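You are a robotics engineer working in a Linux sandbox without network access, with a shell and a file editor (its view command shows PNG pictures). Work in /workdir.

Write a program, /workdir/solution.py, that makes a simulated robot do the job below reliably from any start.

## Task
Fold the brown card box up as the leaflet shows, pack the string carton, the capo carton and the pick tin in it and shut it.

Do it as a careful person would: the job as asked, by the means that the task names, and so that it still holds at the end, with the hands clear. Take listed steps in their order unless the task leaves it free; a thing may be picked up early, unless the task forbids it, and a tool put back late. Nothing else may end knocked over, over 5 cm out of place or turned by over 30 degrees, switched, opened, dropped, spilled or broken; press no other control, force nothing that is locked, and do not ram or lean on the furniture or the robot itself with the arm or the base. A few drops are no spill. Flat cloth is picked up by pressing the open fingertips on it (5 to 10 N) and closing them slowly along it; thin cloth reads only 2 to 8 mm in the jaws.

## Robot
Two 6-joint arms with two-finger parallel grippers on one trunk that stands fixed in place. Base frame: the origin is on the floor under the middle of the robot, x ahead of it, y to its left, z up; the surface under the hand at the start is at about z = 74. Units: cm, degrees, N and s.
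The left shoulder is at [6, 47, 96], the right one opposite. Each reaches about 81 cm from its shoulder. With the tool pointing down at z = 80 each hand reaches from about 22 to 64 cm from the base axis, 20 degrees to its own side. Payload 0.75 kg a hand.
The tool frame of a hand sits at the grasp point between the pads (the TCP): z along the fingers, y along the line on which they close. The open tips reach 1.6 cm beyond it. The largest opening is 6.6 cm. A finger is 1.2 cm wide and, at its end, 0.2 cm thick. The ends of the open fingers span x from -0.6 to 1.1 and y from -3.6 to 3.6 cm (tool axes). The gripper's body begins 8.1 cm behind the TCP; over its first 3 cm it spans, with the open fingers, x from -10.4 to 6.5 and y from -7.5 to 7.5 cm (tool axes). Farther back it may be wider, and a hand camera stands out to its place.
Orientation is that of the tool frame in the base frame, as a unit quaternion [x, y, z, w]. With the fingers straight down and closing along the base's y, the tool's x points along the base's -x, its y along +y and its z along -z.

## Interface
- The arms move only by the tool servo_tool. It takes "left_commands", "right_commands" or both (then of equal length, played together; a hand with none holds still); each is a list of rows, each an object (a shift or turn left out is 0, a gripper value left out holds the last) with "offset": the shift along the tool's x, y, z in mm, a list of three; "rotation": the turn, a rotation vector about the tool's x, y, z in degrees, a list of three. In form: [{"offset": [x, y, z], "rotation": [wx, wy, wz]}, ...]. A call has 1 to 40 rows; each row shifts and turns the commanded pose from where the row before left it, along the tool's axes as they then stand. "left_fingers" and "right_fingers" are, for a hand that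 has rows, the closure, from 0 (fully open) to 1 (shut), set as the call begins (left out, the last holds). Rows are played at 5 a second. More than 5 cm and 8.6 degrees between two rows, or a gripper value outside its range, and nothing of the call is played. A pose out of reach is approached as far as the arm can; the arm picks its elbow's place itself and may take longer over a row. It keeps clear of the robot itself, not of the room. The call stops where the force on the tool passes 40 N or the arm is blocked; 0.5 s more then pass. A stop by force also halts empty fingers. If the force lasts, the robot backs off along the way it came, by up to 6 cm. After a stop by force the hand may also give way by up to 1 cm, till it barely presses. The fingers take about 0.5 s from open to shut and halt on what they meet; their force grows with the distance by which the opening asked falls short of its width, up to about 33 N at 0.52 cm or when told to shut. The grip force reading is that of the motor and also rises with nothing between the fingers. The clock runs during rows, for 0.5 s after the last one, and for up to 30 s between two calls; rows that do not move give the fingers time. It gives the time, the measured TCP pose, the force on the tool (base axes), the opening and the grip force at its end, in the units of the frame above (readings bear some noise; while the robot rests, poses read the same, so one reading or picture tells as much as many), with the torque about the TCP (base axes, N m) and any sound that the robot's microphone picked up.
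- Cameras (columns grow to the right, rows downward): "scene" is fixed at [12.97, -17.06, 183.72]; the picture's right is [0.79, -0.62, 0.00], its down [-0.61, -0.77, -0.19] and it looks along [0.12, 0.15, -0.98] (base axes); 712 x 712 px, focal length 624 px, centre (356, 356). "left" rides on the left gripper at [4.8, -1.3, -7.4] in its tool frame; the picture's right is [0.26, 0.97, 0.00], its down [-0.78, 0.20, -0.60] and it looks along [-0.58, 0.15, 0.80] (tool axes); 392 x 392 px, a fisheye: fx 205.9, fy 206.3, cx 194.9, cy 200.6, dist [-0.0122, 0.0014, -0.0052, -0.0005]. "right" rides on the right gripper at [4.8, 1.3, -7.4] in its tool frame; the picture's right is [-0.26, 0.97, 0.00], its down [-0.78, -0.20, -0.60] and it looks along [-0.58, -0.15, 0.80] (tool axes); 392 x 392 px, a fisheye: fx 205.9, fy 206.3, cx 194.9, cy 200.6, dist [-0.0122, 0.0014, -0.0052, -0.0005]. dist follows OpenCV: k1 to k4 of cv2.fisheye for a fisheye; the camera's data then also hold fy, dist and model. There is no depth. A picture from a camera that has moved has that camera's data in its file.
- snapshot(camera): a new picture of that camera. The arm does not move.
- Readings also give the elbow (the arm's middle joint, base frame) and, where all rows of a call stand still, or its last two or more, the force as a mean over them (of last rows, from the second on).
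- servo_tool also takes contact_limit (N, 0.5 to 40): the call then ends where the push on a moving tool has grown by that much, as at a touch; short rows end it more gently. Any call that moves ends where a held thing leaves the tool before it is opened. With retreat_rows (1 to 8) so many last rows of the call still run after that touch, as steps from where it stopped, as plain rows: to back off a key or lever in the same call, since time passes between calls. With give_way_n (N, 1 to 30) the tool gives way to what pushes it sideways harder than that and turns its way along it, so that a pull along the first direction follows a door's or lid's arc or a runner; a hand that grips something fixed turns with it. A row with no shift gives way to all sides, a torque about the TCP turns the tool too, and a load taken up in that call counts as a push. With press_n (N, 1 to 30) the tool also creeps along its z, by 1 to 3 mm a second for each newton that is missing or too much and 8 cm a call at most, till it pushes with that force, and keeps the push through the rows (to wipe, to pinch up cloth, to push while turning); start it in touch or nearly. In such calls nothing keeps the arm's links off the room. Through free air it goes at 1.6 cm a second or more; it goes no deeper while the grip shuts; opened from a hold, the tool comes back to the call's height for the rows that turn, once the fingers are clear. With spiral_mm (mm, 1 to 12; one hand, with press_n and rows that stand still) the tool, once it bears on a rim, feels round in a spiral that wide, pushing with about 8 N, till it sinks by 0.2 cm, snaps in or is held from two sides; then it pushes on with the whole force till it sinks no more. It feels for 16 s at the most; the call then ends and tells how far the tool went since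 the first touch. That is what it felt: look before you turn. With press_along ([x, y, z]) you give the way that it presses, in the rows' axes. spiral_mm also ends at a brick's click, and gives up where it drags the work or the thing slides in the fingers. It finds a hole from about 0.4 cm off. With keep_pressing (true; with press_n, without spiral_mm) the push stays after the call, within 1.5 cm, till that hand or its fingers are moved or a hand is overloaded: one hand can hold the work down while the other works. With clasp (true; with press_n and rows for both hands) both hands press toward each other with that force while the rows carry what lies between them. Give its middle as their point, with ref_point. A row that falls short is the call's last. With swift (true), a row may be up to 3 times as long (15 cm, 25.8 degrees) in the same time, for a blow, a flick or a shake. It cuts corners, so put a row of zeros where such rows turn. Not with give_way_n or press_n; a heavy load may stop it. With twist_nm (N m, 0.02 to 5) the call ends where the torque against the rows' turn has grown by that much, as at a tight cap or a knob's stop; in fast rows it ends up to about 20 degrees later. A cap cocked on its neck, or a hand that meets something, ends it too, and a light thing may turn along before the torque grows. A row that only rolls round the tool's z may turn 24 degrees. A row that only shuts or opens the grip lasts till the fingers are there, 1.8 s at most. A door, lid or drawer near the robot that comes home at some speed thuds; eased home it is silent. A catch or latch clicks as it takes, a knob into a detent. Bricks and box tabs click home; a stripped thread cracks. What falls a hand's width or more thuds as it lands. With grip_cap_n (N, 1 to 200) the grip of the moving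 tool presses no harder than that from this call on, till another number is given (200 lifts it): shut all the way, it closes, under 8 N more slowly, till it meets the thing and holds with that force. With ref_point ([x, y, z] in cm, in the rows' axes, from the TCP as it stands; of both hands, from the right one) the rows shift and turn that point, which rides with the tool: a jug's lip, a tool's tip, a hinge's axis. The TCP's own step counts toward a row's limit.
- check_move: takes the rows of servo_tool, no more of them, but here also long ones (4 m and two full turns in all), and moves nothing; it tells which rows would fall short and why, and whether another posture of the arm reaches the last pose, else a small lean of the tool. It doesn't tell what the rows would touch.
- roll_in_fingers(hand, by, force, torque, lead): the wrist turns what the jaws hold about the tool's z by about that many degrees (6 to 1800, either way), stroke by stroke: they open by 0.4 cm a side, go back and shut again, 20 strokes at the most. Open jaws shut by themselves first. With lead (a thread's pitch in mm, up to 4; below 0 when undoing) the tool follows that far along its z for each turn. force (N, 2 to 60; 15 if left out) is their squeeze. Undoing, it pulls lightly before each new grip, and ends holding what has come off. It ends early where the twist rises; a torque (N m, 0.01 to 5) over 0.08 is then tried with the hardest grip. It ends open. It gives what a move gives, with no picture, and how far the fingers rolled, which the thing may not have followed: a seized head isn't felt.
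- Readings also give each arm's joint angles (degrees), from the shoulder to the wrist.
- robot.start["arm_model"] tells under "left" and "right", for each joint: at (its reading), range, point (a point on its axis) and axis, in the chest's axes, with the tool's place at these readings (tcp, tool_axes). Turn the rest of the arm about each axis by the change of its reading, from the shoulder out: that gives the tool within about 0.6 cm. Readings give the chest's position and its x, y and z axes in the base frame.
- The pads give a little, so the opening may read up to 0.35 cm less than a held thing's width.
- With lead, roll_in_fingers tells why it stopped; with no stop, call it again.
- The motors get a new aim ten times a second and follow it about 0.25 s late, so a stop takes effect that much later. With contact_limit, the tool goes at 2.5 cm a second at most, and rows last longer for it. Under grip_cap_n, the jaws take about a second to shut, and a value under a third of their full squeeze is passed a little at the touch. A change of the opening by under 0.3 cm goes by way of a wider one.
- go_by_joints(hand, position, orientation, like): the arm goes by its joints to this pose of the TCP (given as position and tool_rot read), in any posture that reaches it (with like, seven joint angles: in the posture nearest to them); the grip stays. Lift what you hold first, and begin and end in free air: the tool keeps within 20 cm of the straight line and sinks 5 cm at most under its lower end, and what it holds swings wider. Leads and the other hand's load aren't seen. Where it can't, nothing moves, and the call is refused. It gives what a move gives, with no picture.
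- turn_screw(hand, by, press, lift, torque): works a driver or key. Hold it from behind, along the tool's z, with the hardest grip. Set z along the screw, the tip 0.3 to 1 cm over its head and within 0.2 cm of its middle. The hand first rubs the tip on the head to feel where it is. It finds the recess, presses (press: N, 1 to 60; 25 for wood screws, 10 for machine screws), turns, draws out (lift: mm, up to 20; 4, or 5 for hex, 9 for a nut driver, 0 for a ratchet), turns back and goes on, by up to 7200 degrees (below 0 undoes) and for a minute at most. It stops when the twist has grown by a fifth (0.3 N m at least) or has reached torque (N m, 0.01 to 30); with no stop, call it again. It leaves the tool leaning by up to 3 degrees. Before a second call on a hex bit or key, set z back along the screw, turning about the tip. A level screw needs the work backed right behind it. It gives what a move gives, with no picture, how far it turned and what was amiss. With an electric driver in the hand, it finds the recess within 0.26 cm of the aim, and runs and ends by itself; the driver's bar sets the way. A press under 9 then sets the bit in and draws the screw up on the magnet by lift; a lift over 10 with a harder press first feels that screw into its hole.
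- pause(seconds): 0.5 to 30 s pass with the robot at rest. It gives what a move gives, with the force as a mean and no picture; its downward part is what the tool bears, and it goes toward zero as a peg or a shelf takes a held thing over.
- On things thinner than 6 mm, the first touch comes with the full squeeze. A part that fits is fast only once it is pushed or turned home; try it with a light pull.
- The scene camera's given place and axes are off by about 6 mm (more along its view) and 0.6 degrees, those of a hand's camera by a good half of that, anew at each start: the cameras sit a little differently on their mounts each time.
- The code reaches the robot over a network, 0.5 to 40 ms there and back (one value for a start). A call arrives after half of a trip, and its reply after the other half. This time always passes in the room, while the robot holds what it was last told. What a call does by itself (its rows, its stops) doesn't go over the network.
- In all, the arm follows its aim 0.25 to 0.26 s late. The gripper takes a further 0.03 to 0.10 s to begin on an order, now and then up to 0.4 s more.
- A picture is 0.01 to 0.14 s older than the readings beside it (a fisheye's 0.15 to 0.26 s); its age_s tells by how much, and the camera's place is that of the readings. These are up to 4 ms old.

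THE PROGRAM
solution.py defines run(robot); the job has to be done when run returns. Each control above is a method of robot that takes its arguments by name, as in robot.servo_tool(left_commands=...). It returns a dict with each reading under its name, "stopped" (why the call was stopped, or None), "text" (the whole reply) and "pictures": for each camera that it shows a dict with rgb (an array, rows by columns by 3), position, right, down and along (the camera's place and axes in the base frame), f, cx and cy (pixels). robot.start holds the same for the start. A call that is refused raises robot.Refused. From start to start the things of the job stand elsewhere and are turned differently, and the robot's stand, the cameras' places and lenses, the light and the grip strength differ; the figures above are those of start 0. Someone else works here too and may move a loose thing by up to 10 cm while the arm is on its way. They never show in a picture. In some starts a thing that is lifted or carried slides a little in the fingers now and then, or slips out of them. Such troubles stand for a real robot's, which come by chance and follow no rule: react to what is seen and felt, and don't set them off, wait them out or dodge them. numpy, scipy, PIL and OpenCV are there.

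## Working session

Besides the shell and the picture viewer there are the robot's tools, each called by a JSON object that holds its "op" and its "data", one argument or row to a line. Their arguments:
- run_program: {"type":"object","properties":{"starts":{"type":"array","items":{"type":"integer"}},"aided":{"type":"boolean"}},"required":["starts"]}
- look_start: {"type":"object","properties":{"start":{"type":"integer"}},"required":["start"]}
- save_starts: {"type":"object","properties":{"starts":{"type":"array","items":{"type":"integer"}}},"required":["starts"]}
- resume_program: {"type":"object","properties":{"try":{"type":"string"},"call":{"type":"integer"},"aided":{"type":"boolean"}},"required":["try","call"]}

Start 0 reads:
t: 0.0
left_position: [26.85, 10.99, 107.09]
left_tool_rot: [0.001, 1.0, 0.01, -0.005]
left_wrist_force: [0.6, 0.2, 0.2]
left_moment: [0.02, 0.0, 0.03]
left_gripper_width: 6.58
left_finger_force: 0.1
left_joint angles: [59.9, 12.3, 0.0, 71.9, 0.0, 97.1, 59.7]
left_elbow: [11.83, 36.22, 124.24]
right_position: [31.0, -16.93, 104.39]
right_tool_rot: [-0.002, 1.0, -0.008, -0.007]
right_wrist_force: [0.9, 0.2, -0.9]
right_moment: [0.05, -0.03, -0.03]
right_gripper_width: 6.63
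right_finger_force: 0.0
right_joint angles: [50.2, 7.0, 0.0, 84.4, 0.1, 89.9, 49.9]
right_elbow: [12.21, -39.84, 124.81]
chest position: [-0.01, 0.01, 96.0]
chest axes: [[1.0, 0.0, 0.0], [0.0, 1.0, 0.0], [0.0, 0.0, 1.0]]
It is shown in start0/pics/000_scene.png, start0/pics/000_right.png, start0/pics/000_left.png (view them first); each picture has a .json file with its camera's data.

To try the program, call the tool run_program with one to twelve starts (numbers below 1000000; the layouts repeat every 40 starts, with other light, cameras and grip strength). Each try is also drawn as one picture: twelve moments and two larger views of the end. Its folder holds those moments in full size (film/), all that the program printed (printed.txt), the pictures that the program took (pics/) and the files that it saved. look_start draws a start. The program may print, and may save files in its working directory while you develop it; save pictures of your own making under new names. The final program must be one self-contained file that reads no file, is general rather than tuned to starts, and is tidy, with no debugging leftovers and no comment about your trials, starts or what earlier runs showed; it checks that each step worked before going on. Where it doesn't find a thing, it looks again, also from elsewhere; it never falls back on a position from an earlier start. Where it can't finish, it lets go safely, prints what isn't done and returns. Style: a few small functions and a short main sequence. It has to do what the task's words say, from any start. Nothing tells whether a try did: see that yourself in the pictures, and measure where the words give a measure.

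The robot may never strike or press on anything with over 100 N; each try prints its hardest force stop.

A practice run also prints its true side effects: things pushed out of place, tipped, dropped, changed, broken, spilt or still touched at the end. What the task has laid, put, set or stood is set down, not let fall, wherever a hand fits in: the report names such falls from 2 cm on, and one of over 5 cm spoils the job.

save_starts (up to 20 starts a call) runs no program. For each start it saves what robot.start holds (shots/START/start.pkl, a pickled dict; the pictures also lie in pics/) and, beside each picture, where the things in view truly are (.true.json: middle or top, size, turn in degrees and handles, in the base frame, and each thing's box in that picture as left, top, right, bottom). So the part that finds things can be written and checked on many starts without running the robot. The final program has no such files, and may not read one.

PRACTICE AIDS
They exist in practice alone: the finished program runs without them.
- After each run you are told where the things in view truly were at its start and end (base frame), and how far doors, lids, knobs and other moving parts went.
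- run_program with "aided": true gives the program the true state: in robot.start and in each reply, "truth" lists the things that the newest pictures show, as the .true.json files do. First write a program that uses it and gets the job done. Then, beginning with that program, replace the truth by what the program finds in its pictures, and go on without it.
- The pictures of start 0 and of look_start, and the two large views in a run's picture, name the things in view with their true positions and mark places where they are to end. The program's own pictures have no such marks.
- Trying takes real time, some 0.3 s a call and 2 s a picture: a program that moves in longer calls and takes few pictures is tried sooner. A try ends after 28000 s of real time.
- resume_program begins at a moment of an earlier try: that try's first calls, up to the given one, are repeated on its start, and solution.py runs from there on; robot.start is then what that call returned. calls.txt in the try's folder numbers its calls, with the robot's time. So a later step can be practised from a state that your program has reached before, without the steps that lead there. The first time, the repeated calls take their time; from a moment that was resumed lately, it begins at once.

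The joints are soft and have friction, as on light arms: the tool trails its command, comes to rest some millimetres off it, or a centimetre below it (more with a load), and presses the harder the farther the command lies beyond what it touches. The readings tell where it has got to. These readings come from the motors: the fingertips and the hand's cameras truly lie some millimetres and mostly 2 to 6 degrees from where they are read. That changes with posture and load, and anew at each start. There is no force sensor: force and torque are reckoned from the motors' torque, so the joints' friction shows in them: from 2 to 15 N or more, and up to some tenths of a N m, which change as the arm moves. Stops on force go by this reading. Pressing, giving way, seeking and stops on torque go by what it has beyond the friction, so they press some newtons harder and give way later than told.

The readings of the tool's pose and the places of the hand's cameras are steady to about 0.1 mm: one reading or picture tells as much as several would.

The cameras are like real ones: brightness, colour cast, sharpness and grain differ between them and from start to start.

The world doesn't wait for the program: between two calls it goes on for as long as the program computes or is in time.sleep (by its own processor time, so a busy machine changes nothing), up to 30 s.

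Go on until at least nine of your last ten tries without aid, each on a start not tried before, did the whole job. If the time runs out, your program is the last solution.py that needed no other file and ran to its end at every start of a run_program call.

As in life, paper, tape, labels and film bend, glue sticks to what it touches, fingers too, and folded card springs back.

```bash
cd /workdir; ls -laR . | head -50; cat start0/pics/*.json; nproc; free -g; python3 --version
```

```text
.:
total 16
drwxr-xr-x  4 agent agent 4096 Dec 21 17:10 .
drwxr-xr-x 22 root  root  4096 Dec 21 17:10 ..
drwxr-xr-x  2 agent agent 4096 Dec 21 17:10 pics
drwxr-xr-x  3 agent agent 4096 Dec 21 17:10 start0

./pics:
total 8
drwxr-xr-x 2 agent agent 4096 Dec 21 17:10 .
drwxr-xr-x 4 agent agent 4096 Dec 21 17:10 ..

./start0:
total 12
drwxr-xr-x 3 agent agent 4096 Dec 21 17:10 .
drwxr-xr-x 4 agent agent 4096 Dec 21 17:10 ..
drwxr-xr-x 2 agent agent 4096 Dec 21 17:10 pics

./start0/pics:
total 1124
drwxr-xr-x 2 agent agent   4096 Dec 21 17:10 .
drwxr-xr-x 3 agent agent   4096 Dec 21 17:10 ..
-rw-r--r-- 1 agent agent    271 Jan  1  1970 000_left.json
-rw-r--r-- 1 agent agent 219117 Jan  1  1970 000_left.png
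-rw-r--r-- 1 agent agent    276 Jan  1  1970 000_right.json
-rw-r--r-- 1 agent agent 218419 Jan  1  1970 000_right.png
-rw-r--r-- 1 agent agent    195 Jan  1  1970 000_scene.json
-rw-r--r-- 1 agent agent 685762 Jan  1  1970 000_scene.png
{"position": [22.04, 9.62, 114.64], "right": [-0.254, 0.9669, 0.0215], "down": [0.7823, 0.1924, 0.5924], "along": [0.5687, 0.1673, -0.8053], "f": 205.9, "cx": 194.9, "cy": 200.6, "fy": 206.3, "dist": [-0.0122, 0.0014, -0.0052, -0.0005], "model": "fisheye", "age_s": 0.18}{"position": [26.2, -15.51, 111.88], "right": [0.2517, 0.9676, -0.0191], "down": [0.7847, -0.1925, 0.5894], "along": [0.5665, -0.1633, -0.8077], "f": 205.9, "cx": 194.9, "cy": 200.6, "fy": 206.3, "dist": [-0.0122, 0.0014, -0.0052, -0.0005], "model": "fisheye", "age_s": 0.182}{"position": [12.97, -17.06, 183.72], "right": [0.7854, -0.619, 0.0], "down": [-0.608, -0.7713, -0.1883], "along": [0.1165, 0.1479, -0.9821], "f": 624.0, "cx": 356.0, "cy": 356.0, "age_s": 0.102}2
               total        used        free      shared  buff/cache   available
Mem:               3           0           3           0           0           3
Swap:              0           0           0
Python 3.13.15
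```

View /workdir/start0/pics/000_scene.png

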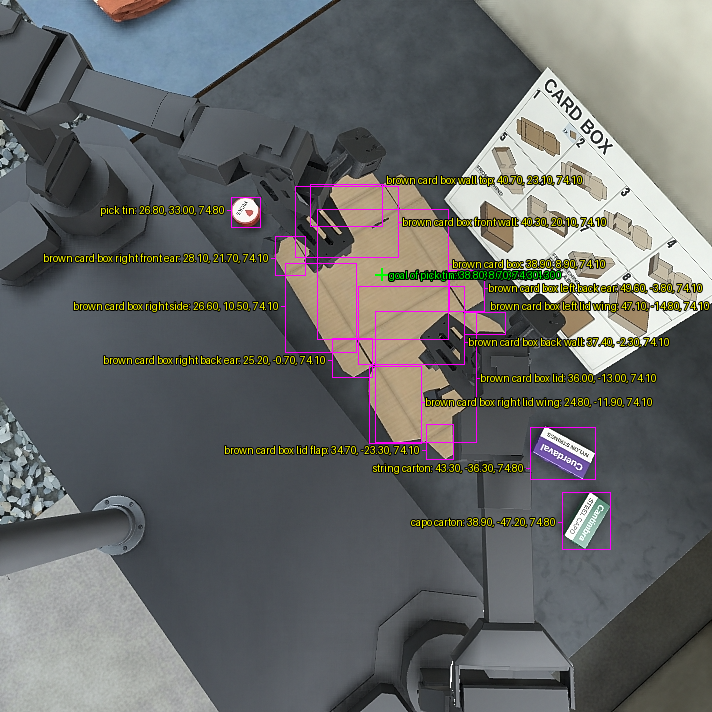

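View /workdir/start0/pics/000_right.png

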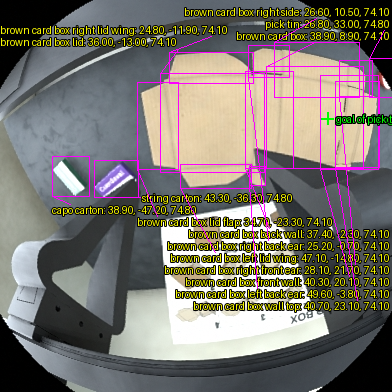

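View /workdir/start0/pics/000_left.png

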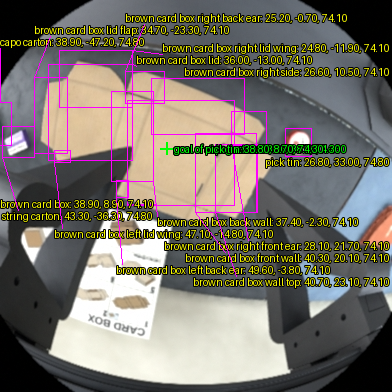

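{"op": "save_starts", "data": {
  "starts": [0,1,2,3,4,5,6,7,8,9,10,11,12,13,14,15,16,17,18,19]
}}

```text
shots/0: start.pkl, pics/000_scene.true.json, pics/000_right.true.json, pics/000_left.true.json
shots/1: start.pkl, pics/000_scene.true.json, pics/000_right.true.json, pics/000_left.true.json
shots/2: start.pkl, pics/000_scene.true.json, pics/000_right.true.json, pics/000_left.true.json
shots/3: start.pkl, pics/000_scene.true.json, pics/000_right.true.json, pics/000_left.true.json
shots/4: start.pkl, pics/000_scene.true.json, pics/000_right.true.json, pics/000_left.true.json
shots/5: start.pkl, pics/000_scene.true.json, pics/000_right.true.json, pics/000_left.true.json
shots/6: start.pkl, pics/000_scene.true.json, pics/000_right.true.json, pics/000_left.true.json
shots/7: start.pkl, pics/000_scene.true.json, pics/000_right.true.json, pics/000_left.true.json
shots/8: start.pkl, pics/000_scene.true.json, pics/000_right.true.json, pics/000_left.true.json
shots/9: start.pkl, pics/000_scene.true.json, pics/000_right.true.json, pics/000_left.true.json
shots/10: start.pkl, pics/000_scene.true.json, pics/000_right.true.json, pics/000_left.true.json
shots/11: start.pkl, pics/000_scene.true.json, pics/000_right.true.json, pics/000_left.true.json
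shots/12: start.pkl, pics/000_scene.true.json, pics/000_right.true.json, pics/000_left.true.json
shots/13: start.pkl, pics/000_scene.true.json, pics/000_right.true.json, pics/000_left.true.json
shots/14: start.pkl, pics/000_scene.true.json, pics/000_right.true.json, pics/000_left.true.json
shots/15: start.pkl, pics/000_scene.true.json, pics/000_right.true.json, pics/000_left.true.json
shots/16: start.pkl, pics/000_scene.true.json, pics/000_right.true.json, pics/000_left.true.json
shots/17: start.pkl, pics/000_scene.true.json, pics/000_right.true.json, pics/000_left.true.json
shots/18: start.pkl, pics/000_scene.true.json, pics/000_right.true.json, pics/000_left.true.json
shots/19: start.pkl, pics/000_scene.true.json, pics/000_right.true.json, pics/000_left.true.json
```

```bash
cd /workdir; ls shots/0 shots/0/pics; cat shots/0/pics/000_scene.true.json; python3 -c "
import pickle
d=pickle.load(open('shots/0/start.pkl','rb'))
for k,v in d.items():
    if k=='pictures':
        for c,p in v.items(): print(c,{a:(b if a!='rgb' else b.shape) for a,b in p.items()})
    else: print(k,v)
"; pip list 2>/dev/null
```

```text
shots/0:
pics
start.pkl

shots/0/pics:
000_left.json
000_left.png
000_left.true.json
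000_right.json
000_right.png
000_right.true.json
000_scene.json
000_scene.png
000_scene.true.json
{"time_s": 0.0, "things": [{"name": "brown card box", "centre": [38.9, 8.9, 74.1], "size": [19.3, 17.3, 0.3], "yaw": 173.0, "tilt": 0, "foot_top_z": [74.0, 74.3], "box": [317, 209, 448, 339]}, {"name": "string carton", "centre": [43.3, -36.3, 74.8], "size": [9.5, 5.0, 1.7], "yaw": 113.0, "tilt": 0, "foot_top_z": [74.0, 75.7], "box": [530, 427, 595, 479]}, {"name": "brown card box inside", "top": [38.8, 8.7, 74.3], "size": [16.6, 13.6], "yaw": 173.0}, {"name": "capo carton", "centre": [38.9, -47.2, 74.8], "size": [8.5, 4.0, 1.7], "yaw": -163.0, "tilt": 0, "foot_top_z": [74.0, 75.7], "box": [562, 492, 610, 549]}, {"name": "pick tin", "centre": [26.8, 33.0, 74.8], "size": [5.2, 5.2, 1.7], "yaw": -159.0, "tilt": 0, "foot_top_z": [74.0, 75.7], "box": [231, 197, 260, 227]}, {"name": "brown card box lid", "centre": [36.0, -13.0, 74.1], "moves": "turns", "axis": [-0.99, 0.13, 0.0], "pivot": [37.1, -4.9, 74.1], "now": 0.0, "shut_open": [90.0, 0.0], "box": [375, 311, 476, 442]}, {"name": "brown card box right lid wing", "centre": [24.8, -11.9, 74.1], "handles": [[23.0, -12.9, 74.1]], "moves": "turns", "axis": [0.13, 0.99, 0.0], "pivot": [26.9, -11.8, 74.1], "now": 0.0, "shut_open": [90.0, 0.0], "box": [369, 366, 421, 443]}, {"name": "brown card box lid flap", "centre": [34.7, -23.3, 74.1], "handles": [[34.5, -24.8, 74.1]], "moves": "turns", "axis": [-0.99, 0.13, 0.0], "pivot": [34.9, -21.1, 74.1], "now": 0.0, "shut_open": [90.0, 0.0], "box": [426, 424, 453, 459]}, {"name": "brown card box right side", "centre": [26.6, 10.5, 74.1], "moves": "turns", "axis": [0.13, 0.99, 0.0], "pivot": [29.3, 10.2, 74.1], "now": 0.0, "shut_open": [90.0, 0.0], "box": [285, 263, 356, 352]}, {"name": "brown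 card box back wall", "centre": [37.4, -2.3, 74.1], "moves": "turns", "axis": [-0.99, 0.13, 0.0], "pivot": [37.7, 0.3, 74.1], "now": -0.0, "shut_open": [90.0, 0.0], "box": [358, 286, 464, 364]}, {"name": "brown card box right back ear", "centre": [25.2, -0.7, 74.1], "handles": [[25.3, -3.0, 74.1]], "moves": "turns", "axis": [-0.99, 0.13, 0.0], "pivot": [25.5, 2.3, 74.1], "now": 0.0, "shut_open": [90.0, 0.0], "box": [332, 338, 372, 377]}, {"name": "brown card box left lid wing", "centre": [47.1, -14.8, 74.1], "handles": [[48.6, -16.3, 74.1]], "moves": "turns", "axis": [-0.13, -0.99, 0.0], "pivot": [45.1, -14.2, 74.1], "now": 0.0, "shut_open": [90.0, 0.0], "box": [464, 312, 505, 334]}, {"name": "brown card box right front ear", "centre": [28.1, 21.7, 74.1], "handles": [[28.8, 23.9, 74.1]], "moves": "turns", "axis": [0.99, -0.13, 0.0], "pivot": [27.7, 18.8, 74.1], "now": -0.0, "shut_open": [90.0, 0.0], "box": [275, 236, 305, 275]}, {"name": "brown card box front wall", "centre": [40.3, 20.1, 74.1], "moves": "turns", "axis": [0.99, -0.13, 0.0], "pivot": [40.0, 17.5, 74.1], "now": -0.0, "shut_open": [90.0, 0.0], "box": [295, 186, 398, 257]}, {"name": "brown card box left back ear", "centre": [49.6, -3.8, 74.1], "handles": [[48.3, -6.0, 74.1]], "moves": "turns", "axis": [-0.99, 0.13, 0.0], "pivot": [50.1, -0.9, 74.1], "now": 0.0, "shut_open": [90.0, 0.0], "box": [449, 270, 484, 311]}, {"name": "brown card box wall top", "centre": [40.7, 23.1, 74.1], "moves": "turns", "axis": [0.99, -0.13, 0.0], "pivot": [40.7, 22.8, 74.1], "now": -0.0, "shut_open": [90.0, 0.0], "box": [310, 184, 382, 226]}]}stopped None
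text t: 0.0
left_position: [26.85, 10.99, 107.09]
left_tool_rot: [0.001, 1.0, 0.01, -0.005]
left_wrist_force: [0.6, 0.2, 0.2]
left_moment: [0.02, 0.0, 0.03]
left_gripper_width: 6.58
left_finger_force: 0.1
left_joint angles: [59.9, 12.3, 0.0, 71.9, 0.0, 97.1, 59.7]
left_elbow: [11.83, 36.22, 124.24]
right_position: [31.0, -16.93, 104.39]
right_tool_rot: [-0.002, 1.0, -0.008, -0.007]
right_wrist_force: [0.9, 0.2, -0.9]
right_moment: [0.05, -0.03, -0.03]
right_gripper_width: 6.63
right_finger_force: 0.0
right_joint angles: [50.2, 7.0, 0.0, 84.4, 0.1, 89.9, 49.9]
right_elbow: [12.21, -39.84, 124.81]
chest position: [-0.01, 0.01, 96.0]
chest axes: [[1.0, 0.0, 0.0], [0.0, 1.0, 0.0], [0.0, 0.0, 1.0]]
t 0.0
left_position [26.85, 10.99, 107.09]
left_tool_rot [0.001, 1.0, 0.01, -0.005]
left_wrist_force [0.6, 0.2, 0.2]
left_moment [0.02, 0.0, 0.03]
left_gripper_width 6.58
left_finger_force 0.1
left_joint angles [59.9, 12.3, 0.0, 71.9, 0.0, 97.1, 59.7]
left_elbow [11.83, 36.22, 124.24]
right_position [31.0, -16.93, 104.39]
right_tool_rot [-0.002, 1.0, -0.008, -0.007]
right_wrist_force [0.9, 0.2, -0.9]
right_moment [0.05, -0.03, -0.03]
right_gripper_width 6.63
right_finger_force 0.0
right_joint angles [50.2, 7.0, 0.0, 84.4, 0.1, 89.9, 49.9]
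right_elbow [12.21, -39.84, 124.81]
chest position [-0.01, 0.01, 96.0]
chest axes [[1.0, 0.0, 0.0], [0.0, 1.0, 0.0], [0.0, 0.0, 1.0]]
scene {'position': array([ 12.97, -17.06, 183.72]), 'right': array([ 0.7854, -0.619 ,  0.    ]), 'down': array([-0.608 , -0.7713, -0.1883]), 'along': array([ 0.1165,  0.1479, -0.9821]), 'f': 624.0, 'cx': 356.0, 'cy': 356.0, 'age_s': 0.102, 'rgb': (712, 712, 3)}
right {'position': array([ 26.2 , -15.51, 111.88]), 'right': array([ 0.2517,  0.9676, -0.0191]), 'down': array([ 0.7847, -0.1925,  0.5894]), 'along': array([ 0.5665, -0.1633, -0.8077]), 'f': 205.9, 'cx': 194.9, 'cy': 200.6, 'fy': 206.3, 'dist': array([-0.0122,  0.0014, -0.0052, -0.0005]), 'model': 'fisheye', 'age_s': 0.182, 'rgb': (392, 392, 3)}
left {'position': array([ 22.04,   9.62, 114.64]), 'right': array([-0.254 ,  0.9669,  0.0215]), 'down': array([0.7823, 0.1924, 0.5924]), 'along': array([ 0.5687,  0.1673, -0.8053]), 'f': 205.9, 'cx': 194.9, 'cy': 200.6, 'fy': 206.3, 'dist': array([-0.0122,  0.0014, -0.0052, -0.0005]), 'model': 'fisheye', 'age_s': 0.18, 'rgb': (392, 392, 3)}
arm_model {'left': {'at': [59.91, 12.33, 0.0, 71.88, 0.03, 97.09, 59.72], 'range': [[-175.0, 175.0], [-104.0, 70.0], [0.0, 0.0], [2.0, 178.0], [-175.0, 175.0], [-105.0, 126.0], [-175.0, 175.0]], 'point': [[6.0, 47.0, -4.8], [6.0, 47.0, 0.0], [6.0, 47.0, 0.0], [12.13, 36.43, 28.04], [22.11, 19.21, 30.05], [27.09, 10.6, 31.06], [26.97, 10.8, 20.59]], 'axis': [[0.0, 0.0, -1.0], [0.8652, 0.5014, 0.0], [0.0, 0.0, 0.0], [0.8652, 0.5014, 0.0], [-0.4989, 0.8608, -0.1009], [0.8652, 0.5014, -0.0006], [0.0119, -0.0194, 0.9997]], 'slides': [False, False, False, False, False, False, False], 'tcp': [26.86, 10.99, 11.09], 'tool_axes': [[-0.9999, 0.0024, 0.0111], [0.0026, 0.9998, 0.0193], [-0.0111, 0.0194, -0.9998]]}, 'right':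 {'at': [50.22, 6.97, 0.0, 84.37, 0.05, 89.92, 49.95], 'range': [[-175.0, 175.0], [-104.0, 70.0], [0.0, 0.0], [2.0, 178.0], [-175.0, 175.0], [-105.0, 126.0], [-175.0, 175.0]], 'point': [[6.0, -47.0, -4.81], [6.0, -47.0, 0.0], [6.0, -47.0, 0.0], [12.11, -39.66, 29.06], [24.91, -24.29, 28.59], [31.3, -16.61, 28.35], [31.15, -16.78, 17.88]], 'axis': [[0.0, 0.0, 1.0], [-0.7685, 0.6399, 0.0], [0.0, 0.0, 0.0], [-0.7685, 0.6399, 0.0], [0.6397, 0.7683, -0.0234], [-0.7685, 0.6399, 0.0009], [-0.0148, -0.0164, -0.9998]], 'slides': [False, False, False, False, False, False, False], 'tcp': [31.01, -16.94, 8.38], 'tool_axes': [[-0.9999, -0.0038, 0.0141], [-0.004, 0.9999, -0.0163], [-0.0141, -0.0164, -0.9998]]}}
```

View /workdir/shots/0/pics/000_scene.png

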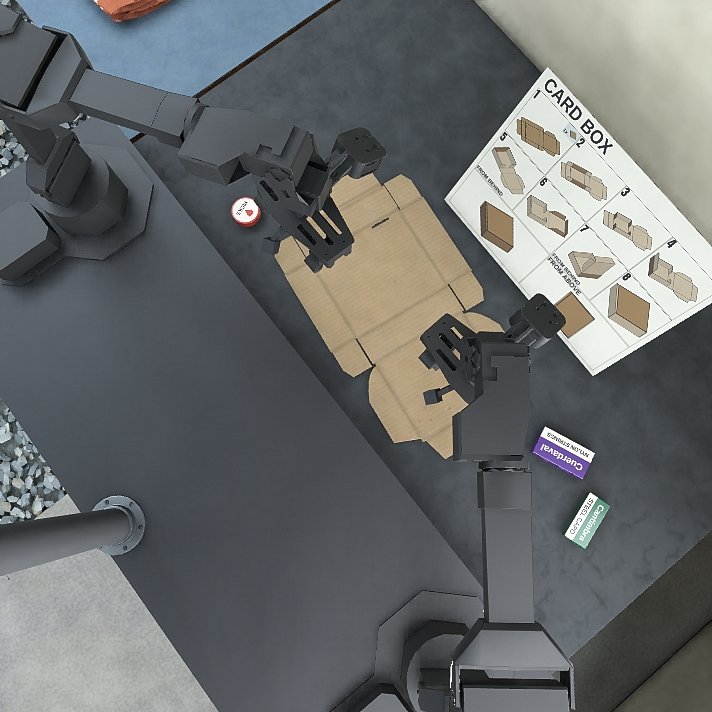

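```bash
cd /workdir; mkdir -p v; python3 -c "
from PIL import Image
for g in range(0,20,4):
    im=Image.new('RGB',(1424,1424))
    for i in range(4):
        im.paste(Image.open(f'shots/{g+i}/pics/000_scene.png'),((i%2)*712,(i//2)*712))
    im.save(f'v/sc{g}.png')
import json
for s in range(20):
    d=json.load(open(f'shots/{s}/pics/000_scene.true.json'))
    print(s)
    for t in d['things']:
        if 'size' in t: print('   ',t['name'],t.get('centre',t.get('top')),t['size'],t['yaw'])
"
```

```text
0
    brown card box [38.9, 8.9, 74.1] [19.3, 17.3, 0.3] 173.0
    string carton [43.3, -36.3, 74.8] [9.5, 5.0, 1.7] 113.0
    brown card box inside [38.8, 8.7, 74.3] [16.6, 13.6] 173.0
    capo carton [38.9, -47.2, 74.8] [8.5, 4.0, 1.7] -163.0
    pick tin [26.8, 33.0, 74.8] [5.2, 5.2, 1.7] -159.0
1
    brown card box [41.7, 3.3, 74.1] [19.3, 17.3, 0.3] 157.0
    string carton [35.3, -41.7, 74.8] [9.5, 5.0, 1.7] 155.0
    brown card box inside [41.7, 3.2, 74.3] [16.6, 13.6] 157.0
    capo carton [63.2, -30.3, 74.8] [8.5, 4.0, 1.7] -77.0
    pick tin [44.2, 36.2, 74.8] [5.2, 5.2, 1.7] -19.0
2
    brown card box [43.7, -1.6, 74.1] [19.3, 17.3, 0.3] -170.0
    string carton [66.7, -38.9, 74.8] [9.5, 5.0, 1.7] 163.0
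    brown card box inside [43.8, -1.7, 74.3] [16.6, 13.6] -170.0
    capo carton [38.4, -46.3, 74.8] [8.5, 4.0, 1.7] -89.0
    pick tin [47.9, 29.0, 74.8] [5.2, 5.2, 1.7] 5.0
3
    brown card box [43.8, 5.5, 74.1] [19.3, 17.3, 0.3] 160.0
    string carton [37.6, -41.6, 74.8] [9.5, 5.0, 1.7] -175.0
    brown card box inside [43.8, 5.3, 74.3] [16.6, 13.6] 160.0
    capo carton [56.2, -35.4, 74.8] [8.5, 4.0, 1.7] -117.0
    pick tin [35.1, 37.0, 74.8] [5.2, 5.2, 1.7] 98.0
4
    brown card box [41.9, 7.6, 74.1] [19.3, 17.3, 0.3] 169.0
    string carton [50.8, -34.4, 74.8] [9.5, 5.0, 1.7] -110.0
    brown card box inside [41.9, 7.4, 74.3] [16.6, 13.6] 169.0
    capo carton [67.0, -21.2, 74.8] [8.5, 4.0, 1.7] -67.0
    pick tin [33.1, 35.5, 74.8] [5.2, 5.2, 1.7] 122.0
5
    brown card box [33.6, 4.2, 74.1] [19.3, 17.3, 0.3] 158.0
    string carton [34.1, -38.1, 74.8] [9.5, 5.0, 1.7] -65.0
    brown card box inside [33.5, 4.1, 74.3] [16.6, 13.6] 158.0
    capo carton [47.9, -42.6, 74.8] [8.5, 4.0, 1.7] -146.0
    pick tin [24.9, 46.1, 74.8] [5.2, 5.2, 1.7] 103.0
6
    brown card box [31.7, -3.2, 74.1] [19.3, 17.3, 0.3] 163.0
    string carton [36.9, -52.9, 74.8] [9.5, 5.0, 1.7] -68.0
    brown card box inside [31.6, -3.4, 74.3] [16.6, 13.6] 163.0
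    capo carton [46.2, -34.5, 74.8] [8.5, 4.0, 1.7] -98.0
    pick tin [25.7, 21.6, 74.8] [5.2, 5.2, 1.7] 95.0
7
    brown card box [36.5, 3.8, 74.1] [19.3, 17.3, 0.3] 170.0
    string carton [35.2, -39.5, 74.8] [9.5, 5.0, 1.7] 84.0
    brown card box inside [36.5, 3.7, 74.3] [16.6, 13.6] 170.0
    capo carton [53.0, -31.2, 74.8] [8.5, 4.0, 1.7] 44.0
    pick tin [37.0, 47.1, 74.8] [5.2, 5.2, 1.7] -154.0
8
    brown card box [29.5, 12.8, 74.1] [19.3, 17.3, 0.3] -164.0
    string carton [48.1, -27.6, 74.8] [9.5, 5.0, 1.7] -93.0
    brown card box inside [29.6, 12.6, 74.3] [16.6, 13.6] -164.0
    capo carton [59.0, -16.0, 74.8] [8.5, 4.0, 1.7] 81.0
    pick tin [30.6, 43.7, 74.8] [5.2, 5.2, 1.7] 113.0
9
    brown card box [39.1, 4.2, 74.1] [19.3, 17.3, 0.3] 165.0
    string carton [38.8, -42.3, 74.8] [9.5, 5.0, 1.7] 120.0
    brown card box inside [39.0, 4.1, 74.3] [16.6, 13.6] 165.0
    capo carton [50.7, -30.0, 74.8] [8.5, 4.0, 1.7] 107.0
    pick tin [46.1, 31.6, 74.8] [5.2, 5.2, 1.7] 162.0
10
    brown card box [34.1, 17.4, 74.1] [19.3, 17.3, 0.3] 179.0
    string carton [37.7, -40.8, 74.8] [9.5, 5.0, 1.7] -39.0
    brown card box inside [34.1, 17.3, 74.3] [16.6, 13.6] 179.0
    capo carton [44.6, -22.3, 74.8] [8.5, 4.0, 1.7] 28.0
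    pick tin [24.9, 45.1, 74.8] [5.2, 5.2, 1.7] 32.0
11
    brown card box [42.5, 4.8, 74.1] [19.3, 17.3, 0.3] 179.0
    string carton [41.0, -37.5, 74.8] [9.5, 5.0, 1.7] -4.0
    brown card box inside [42.5, 4.6, 74.3] [16.6, 13.6] 179.0
    capo carton [52.6, -52.4, 74.8] [8.5, 4.0, 1.7] -153.0
    pick tin [36.6, 37.0, 74.8] [5.2, 5.2, 1.7] 78.0
12
    brown card box [31.1, 0.7, 74.1] [19.3, 17.3, 0.3] -145.0
    string carton [29.4, -37.2, 74.8] [9.5, 5.0, 1.7] -26.0
    brown card box inside [31.2, 0.6, 74.3] [16.6, 13.6] -145.0
    capo carton [44.6, -49.7, 74.8] [8.5, 4.0, 1.7] 178.0
    pick tin [32.0, 29.3, 74.8] [5.2, 5.2, 1.7] -16.0
13
    brown card box [33.8, 1.0, 74.1] [19.3, 17.3, 0.3] 178.0
    string carton [34.3, -49.1, 74.8] [9.5, 5.0, 1.7] 157.0
    brown card box inside [33.8, 0.8, 74.3] [16.6, 13.6] 178.0
    capo carton [60.5, -40.9, 74.8] [8.5, 4.0, 1.7] -138.0
    pick tin [40.4, 28.0, 74.8] [5.2, 5.2, 1.7] 102.0
    leaflet [61.1, -4.8, 87.3] [42.0, 19.3, 26.5] -93.0
14
    brown card box [35.9, -5.9, 74.1] [19.3, 17.3, 0.3] -12.0
    string carton [45.7, -42.0, 74.8] [9.5, 5.0, 1.7] -5.0
    brown card box inside [35.9, -5.7, 74.3] [16.6, 13.6] -12.0
    capo carton [44.6, -32.0, 74.8] [8.5, 4.0, 1.7] 171.0
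    pick tin [24.2, 37.5, 74.8] [5.2, 5.2, 1.7] 167.0
15
    brown card box [30.8, 11.9, 74.1] [19.3, 17.3, 0.3] 175.0
    string carton [30.9, -48.1, 74.8] [9.5, 5.0, 1.7] 170.0
    brown card box inside [30.8, 11.7, 74.3] [16.6, 13.6] 175.0
    capo carton [41.5, -27.8, 74.8] [8.5, 4.0, 1.7] 50.0
    pick tin [33.8, 45.8, 74.8] [5.2, 5.2, 1.7] 54.0
16
    brown card box [45.0, 5.3, 74.1] [19.3, 17.3, 0.3] 168.0
    string carton [37.2, -41.7, 74.8] [9.5, 5.0, 1.7] 23.0
    brown card box inside [45.0, 5.1, 74.3] [16.6, 13.6] 168.0
    capo carton [51.8, -40.0, 74.8] [8.5, 4.0, 1.7] 154.0
    pick tin [48.0, 35.5, 74.8] [5.2, 5.2, 1.7] -82.0
17
    brown card box [32.7, -3.0, 74.1] [19.3, 17.3, 0.3] 166.0
    string carton [30.4, -46.6, 74.8] [9.5, 5.0, 1.7] -138.0
    brown card box inside [32.7, -3.2, 74.3] [16.6, 13.6] 166.0
    capo carton [49.8, -31.0, 74.8] [8.5, 4.0, 1.7] -31.0
    pick tin [29.3, 28.6, 74.8] [5.2, 5.2, 1.7] -76.0
18
    brown card box [28.3, 1.9, 74.1] [19.3, 17.3, 0.3] -177.0
    string carton [27.0, -51.3, 74.8] [9.5, 5.0, 1.7] -141.0
    brown card box inside [28.3, 1.7, 74.3] [16.6, 13.6] -177.0
    capo carton [48.4, -31.4, 74.8] [8.5, 4.0, 1.7] 41.0
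    pick tin [35.8, 31.8, 74.8] [5.2, 5.2, 1.7] 112.0
19
    brown card box [31.0, 19.1, 74.1] [19.3, 17.3, 0.3] -171.0
    string carton [35.9, -24.0, 74.8] [9.5, 5.0, 1.7] 55.0
    brown card box inside [31.0, 18.9, 74.3] [16.6, 13.6] -171.0
    capo carton [50.3, -23.6, 74.8] [8.5, 4.0, 1.7] 177.0
    pick tin [39.5, 51.8, 74.8] [5.2, 5.2, 1.7] 9.0
    leaflet [61.0, 8.1, 87.3] [42.0, 19.3, 26.5] -94.0
```

View /workdir/v/sc0.png

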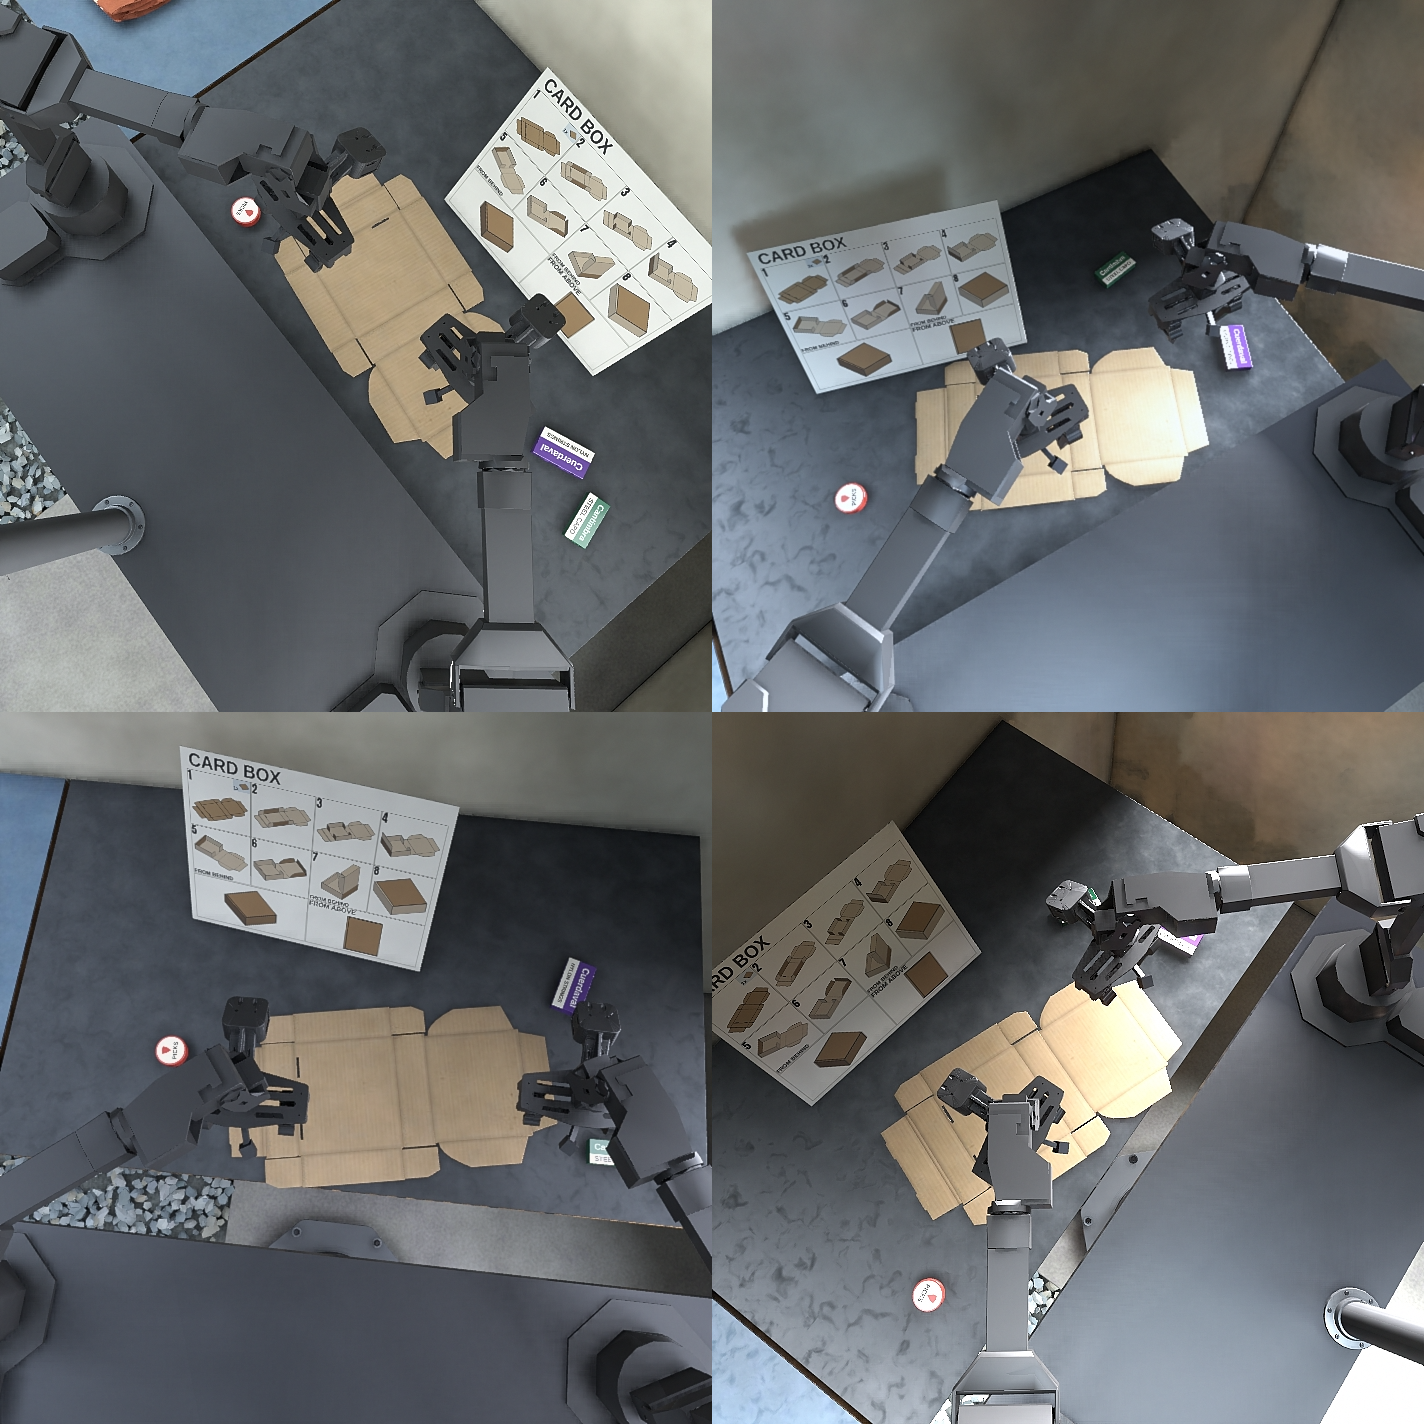

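View /workdir/v/sc4.png

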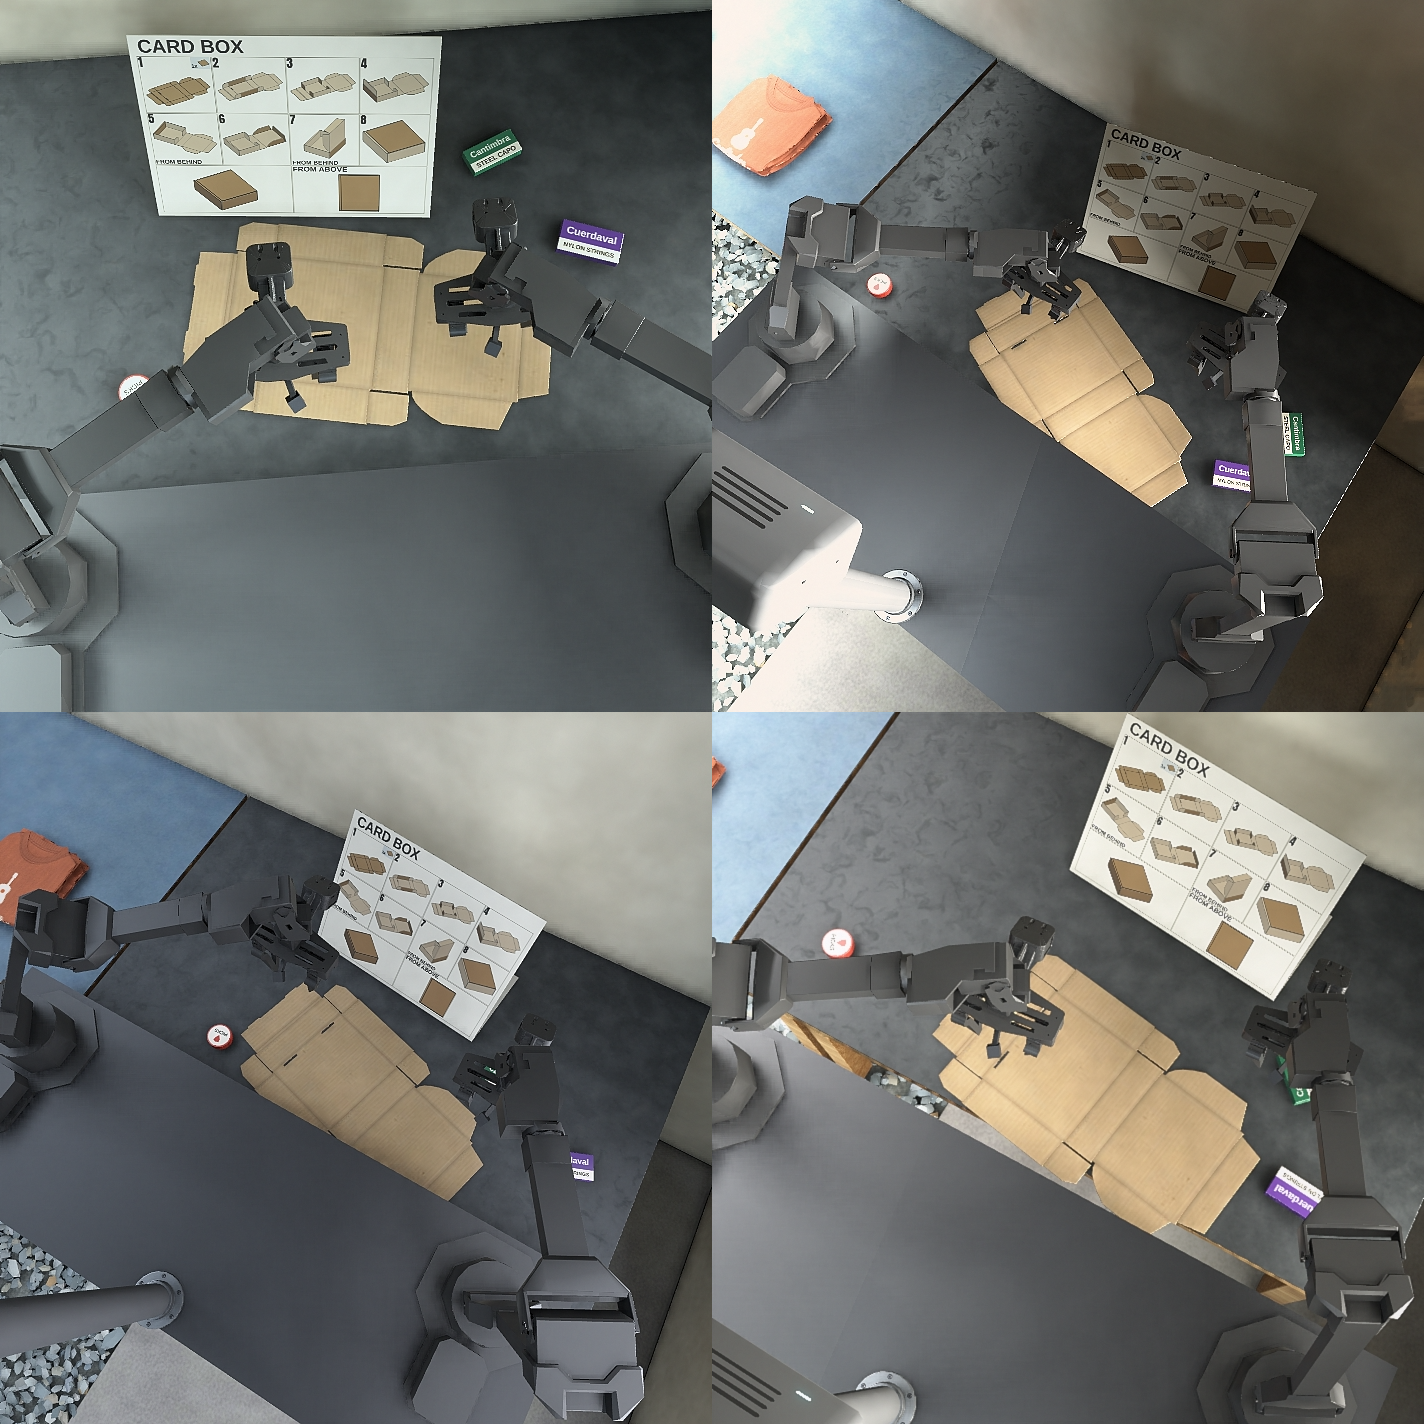

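{"op": "save_starts", "data": {
  "starts": [20,21,22,23,24,25,26,27,28,29,30,31,32,33,34,35,36,37,38,39]
}}

```text
shots/20: start.pkl, pics/000_scene.true.json, pics/000_right.true.json, pics/000_left.true.json
shots/21: start.pkl, pics/000_scene.true.json, pics/000_right.true.json, pics/000_left.true.json
shots/22: start.pkl, pics/000_scene.true.json, pics/000_right.true.json, pics/000_left.true.json
shots/23: start.pkl, pics/000_scene.true.json, pics/000_right.true.json, pics/000_left.true.json
shots/24: start.pkl, pics/000_scene.true.json, pics/000_right.true.json, pics/000_left.true.json
shots/25: start.pkl, pics/000_scene.true.json, pics/000_right.true.json, pics/000_left.true.json
shots/26: start.pkl, pics/000_scene.true.json, pics/000_right.true.json, pics/000_left.true.json
shots/27: start.pkl, pics/000_scene.true.json, pics/000_right.true.json, pics/000_left.true.json
shots/28: start.pkl, pics/000_scene.true.json, pics/000_right.true.json, pics/000_left.true.json
shots/29: start.pkl, pics/000_scene.true.json, pics/000_right.true.json, pics/000_left.true.json
shots/30: start.pkl, pics/000_scene.true.json, pics/000_right.true.json, pics/000_left.true.json
shots/31: start.pkl, pics/000_scene.true.json, pics/000_right.true.json, pics/000_left.true.json
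shots/32: start.pkl, pics/000_scene.true.json, pics/000_right.true.json, pics/000_left.true.json
shots/33: start.pkl, pics/000_scene.true.json, pics/000_right.true.json, pics/000_left.true.json
shots/34: start.pkl, pics/000_scene.true.json, pics/000_right.true.json, pics/000_left.true.json
shots/35: start.pkl, pics/000_scene.true.json, pics/000_right.true.json, pics/000_left.true.json
shots/36: start.pkl, pics/000_scene.true.json, pics/000_right.true.json, pics/000_left.true.json
shots/37: start.pkl, pics/000_scene.true.json, pics/000_right.true.json, pics/000_left.true.json
shots/38: start.pkl, pics/000_scene.true.json, pics/000_right.true.json, pics/000_left.true.json
shots/39: start.pkl, pics/000_scene.true.json, pics/000_right.true.json, pics/000_left.true.json
```

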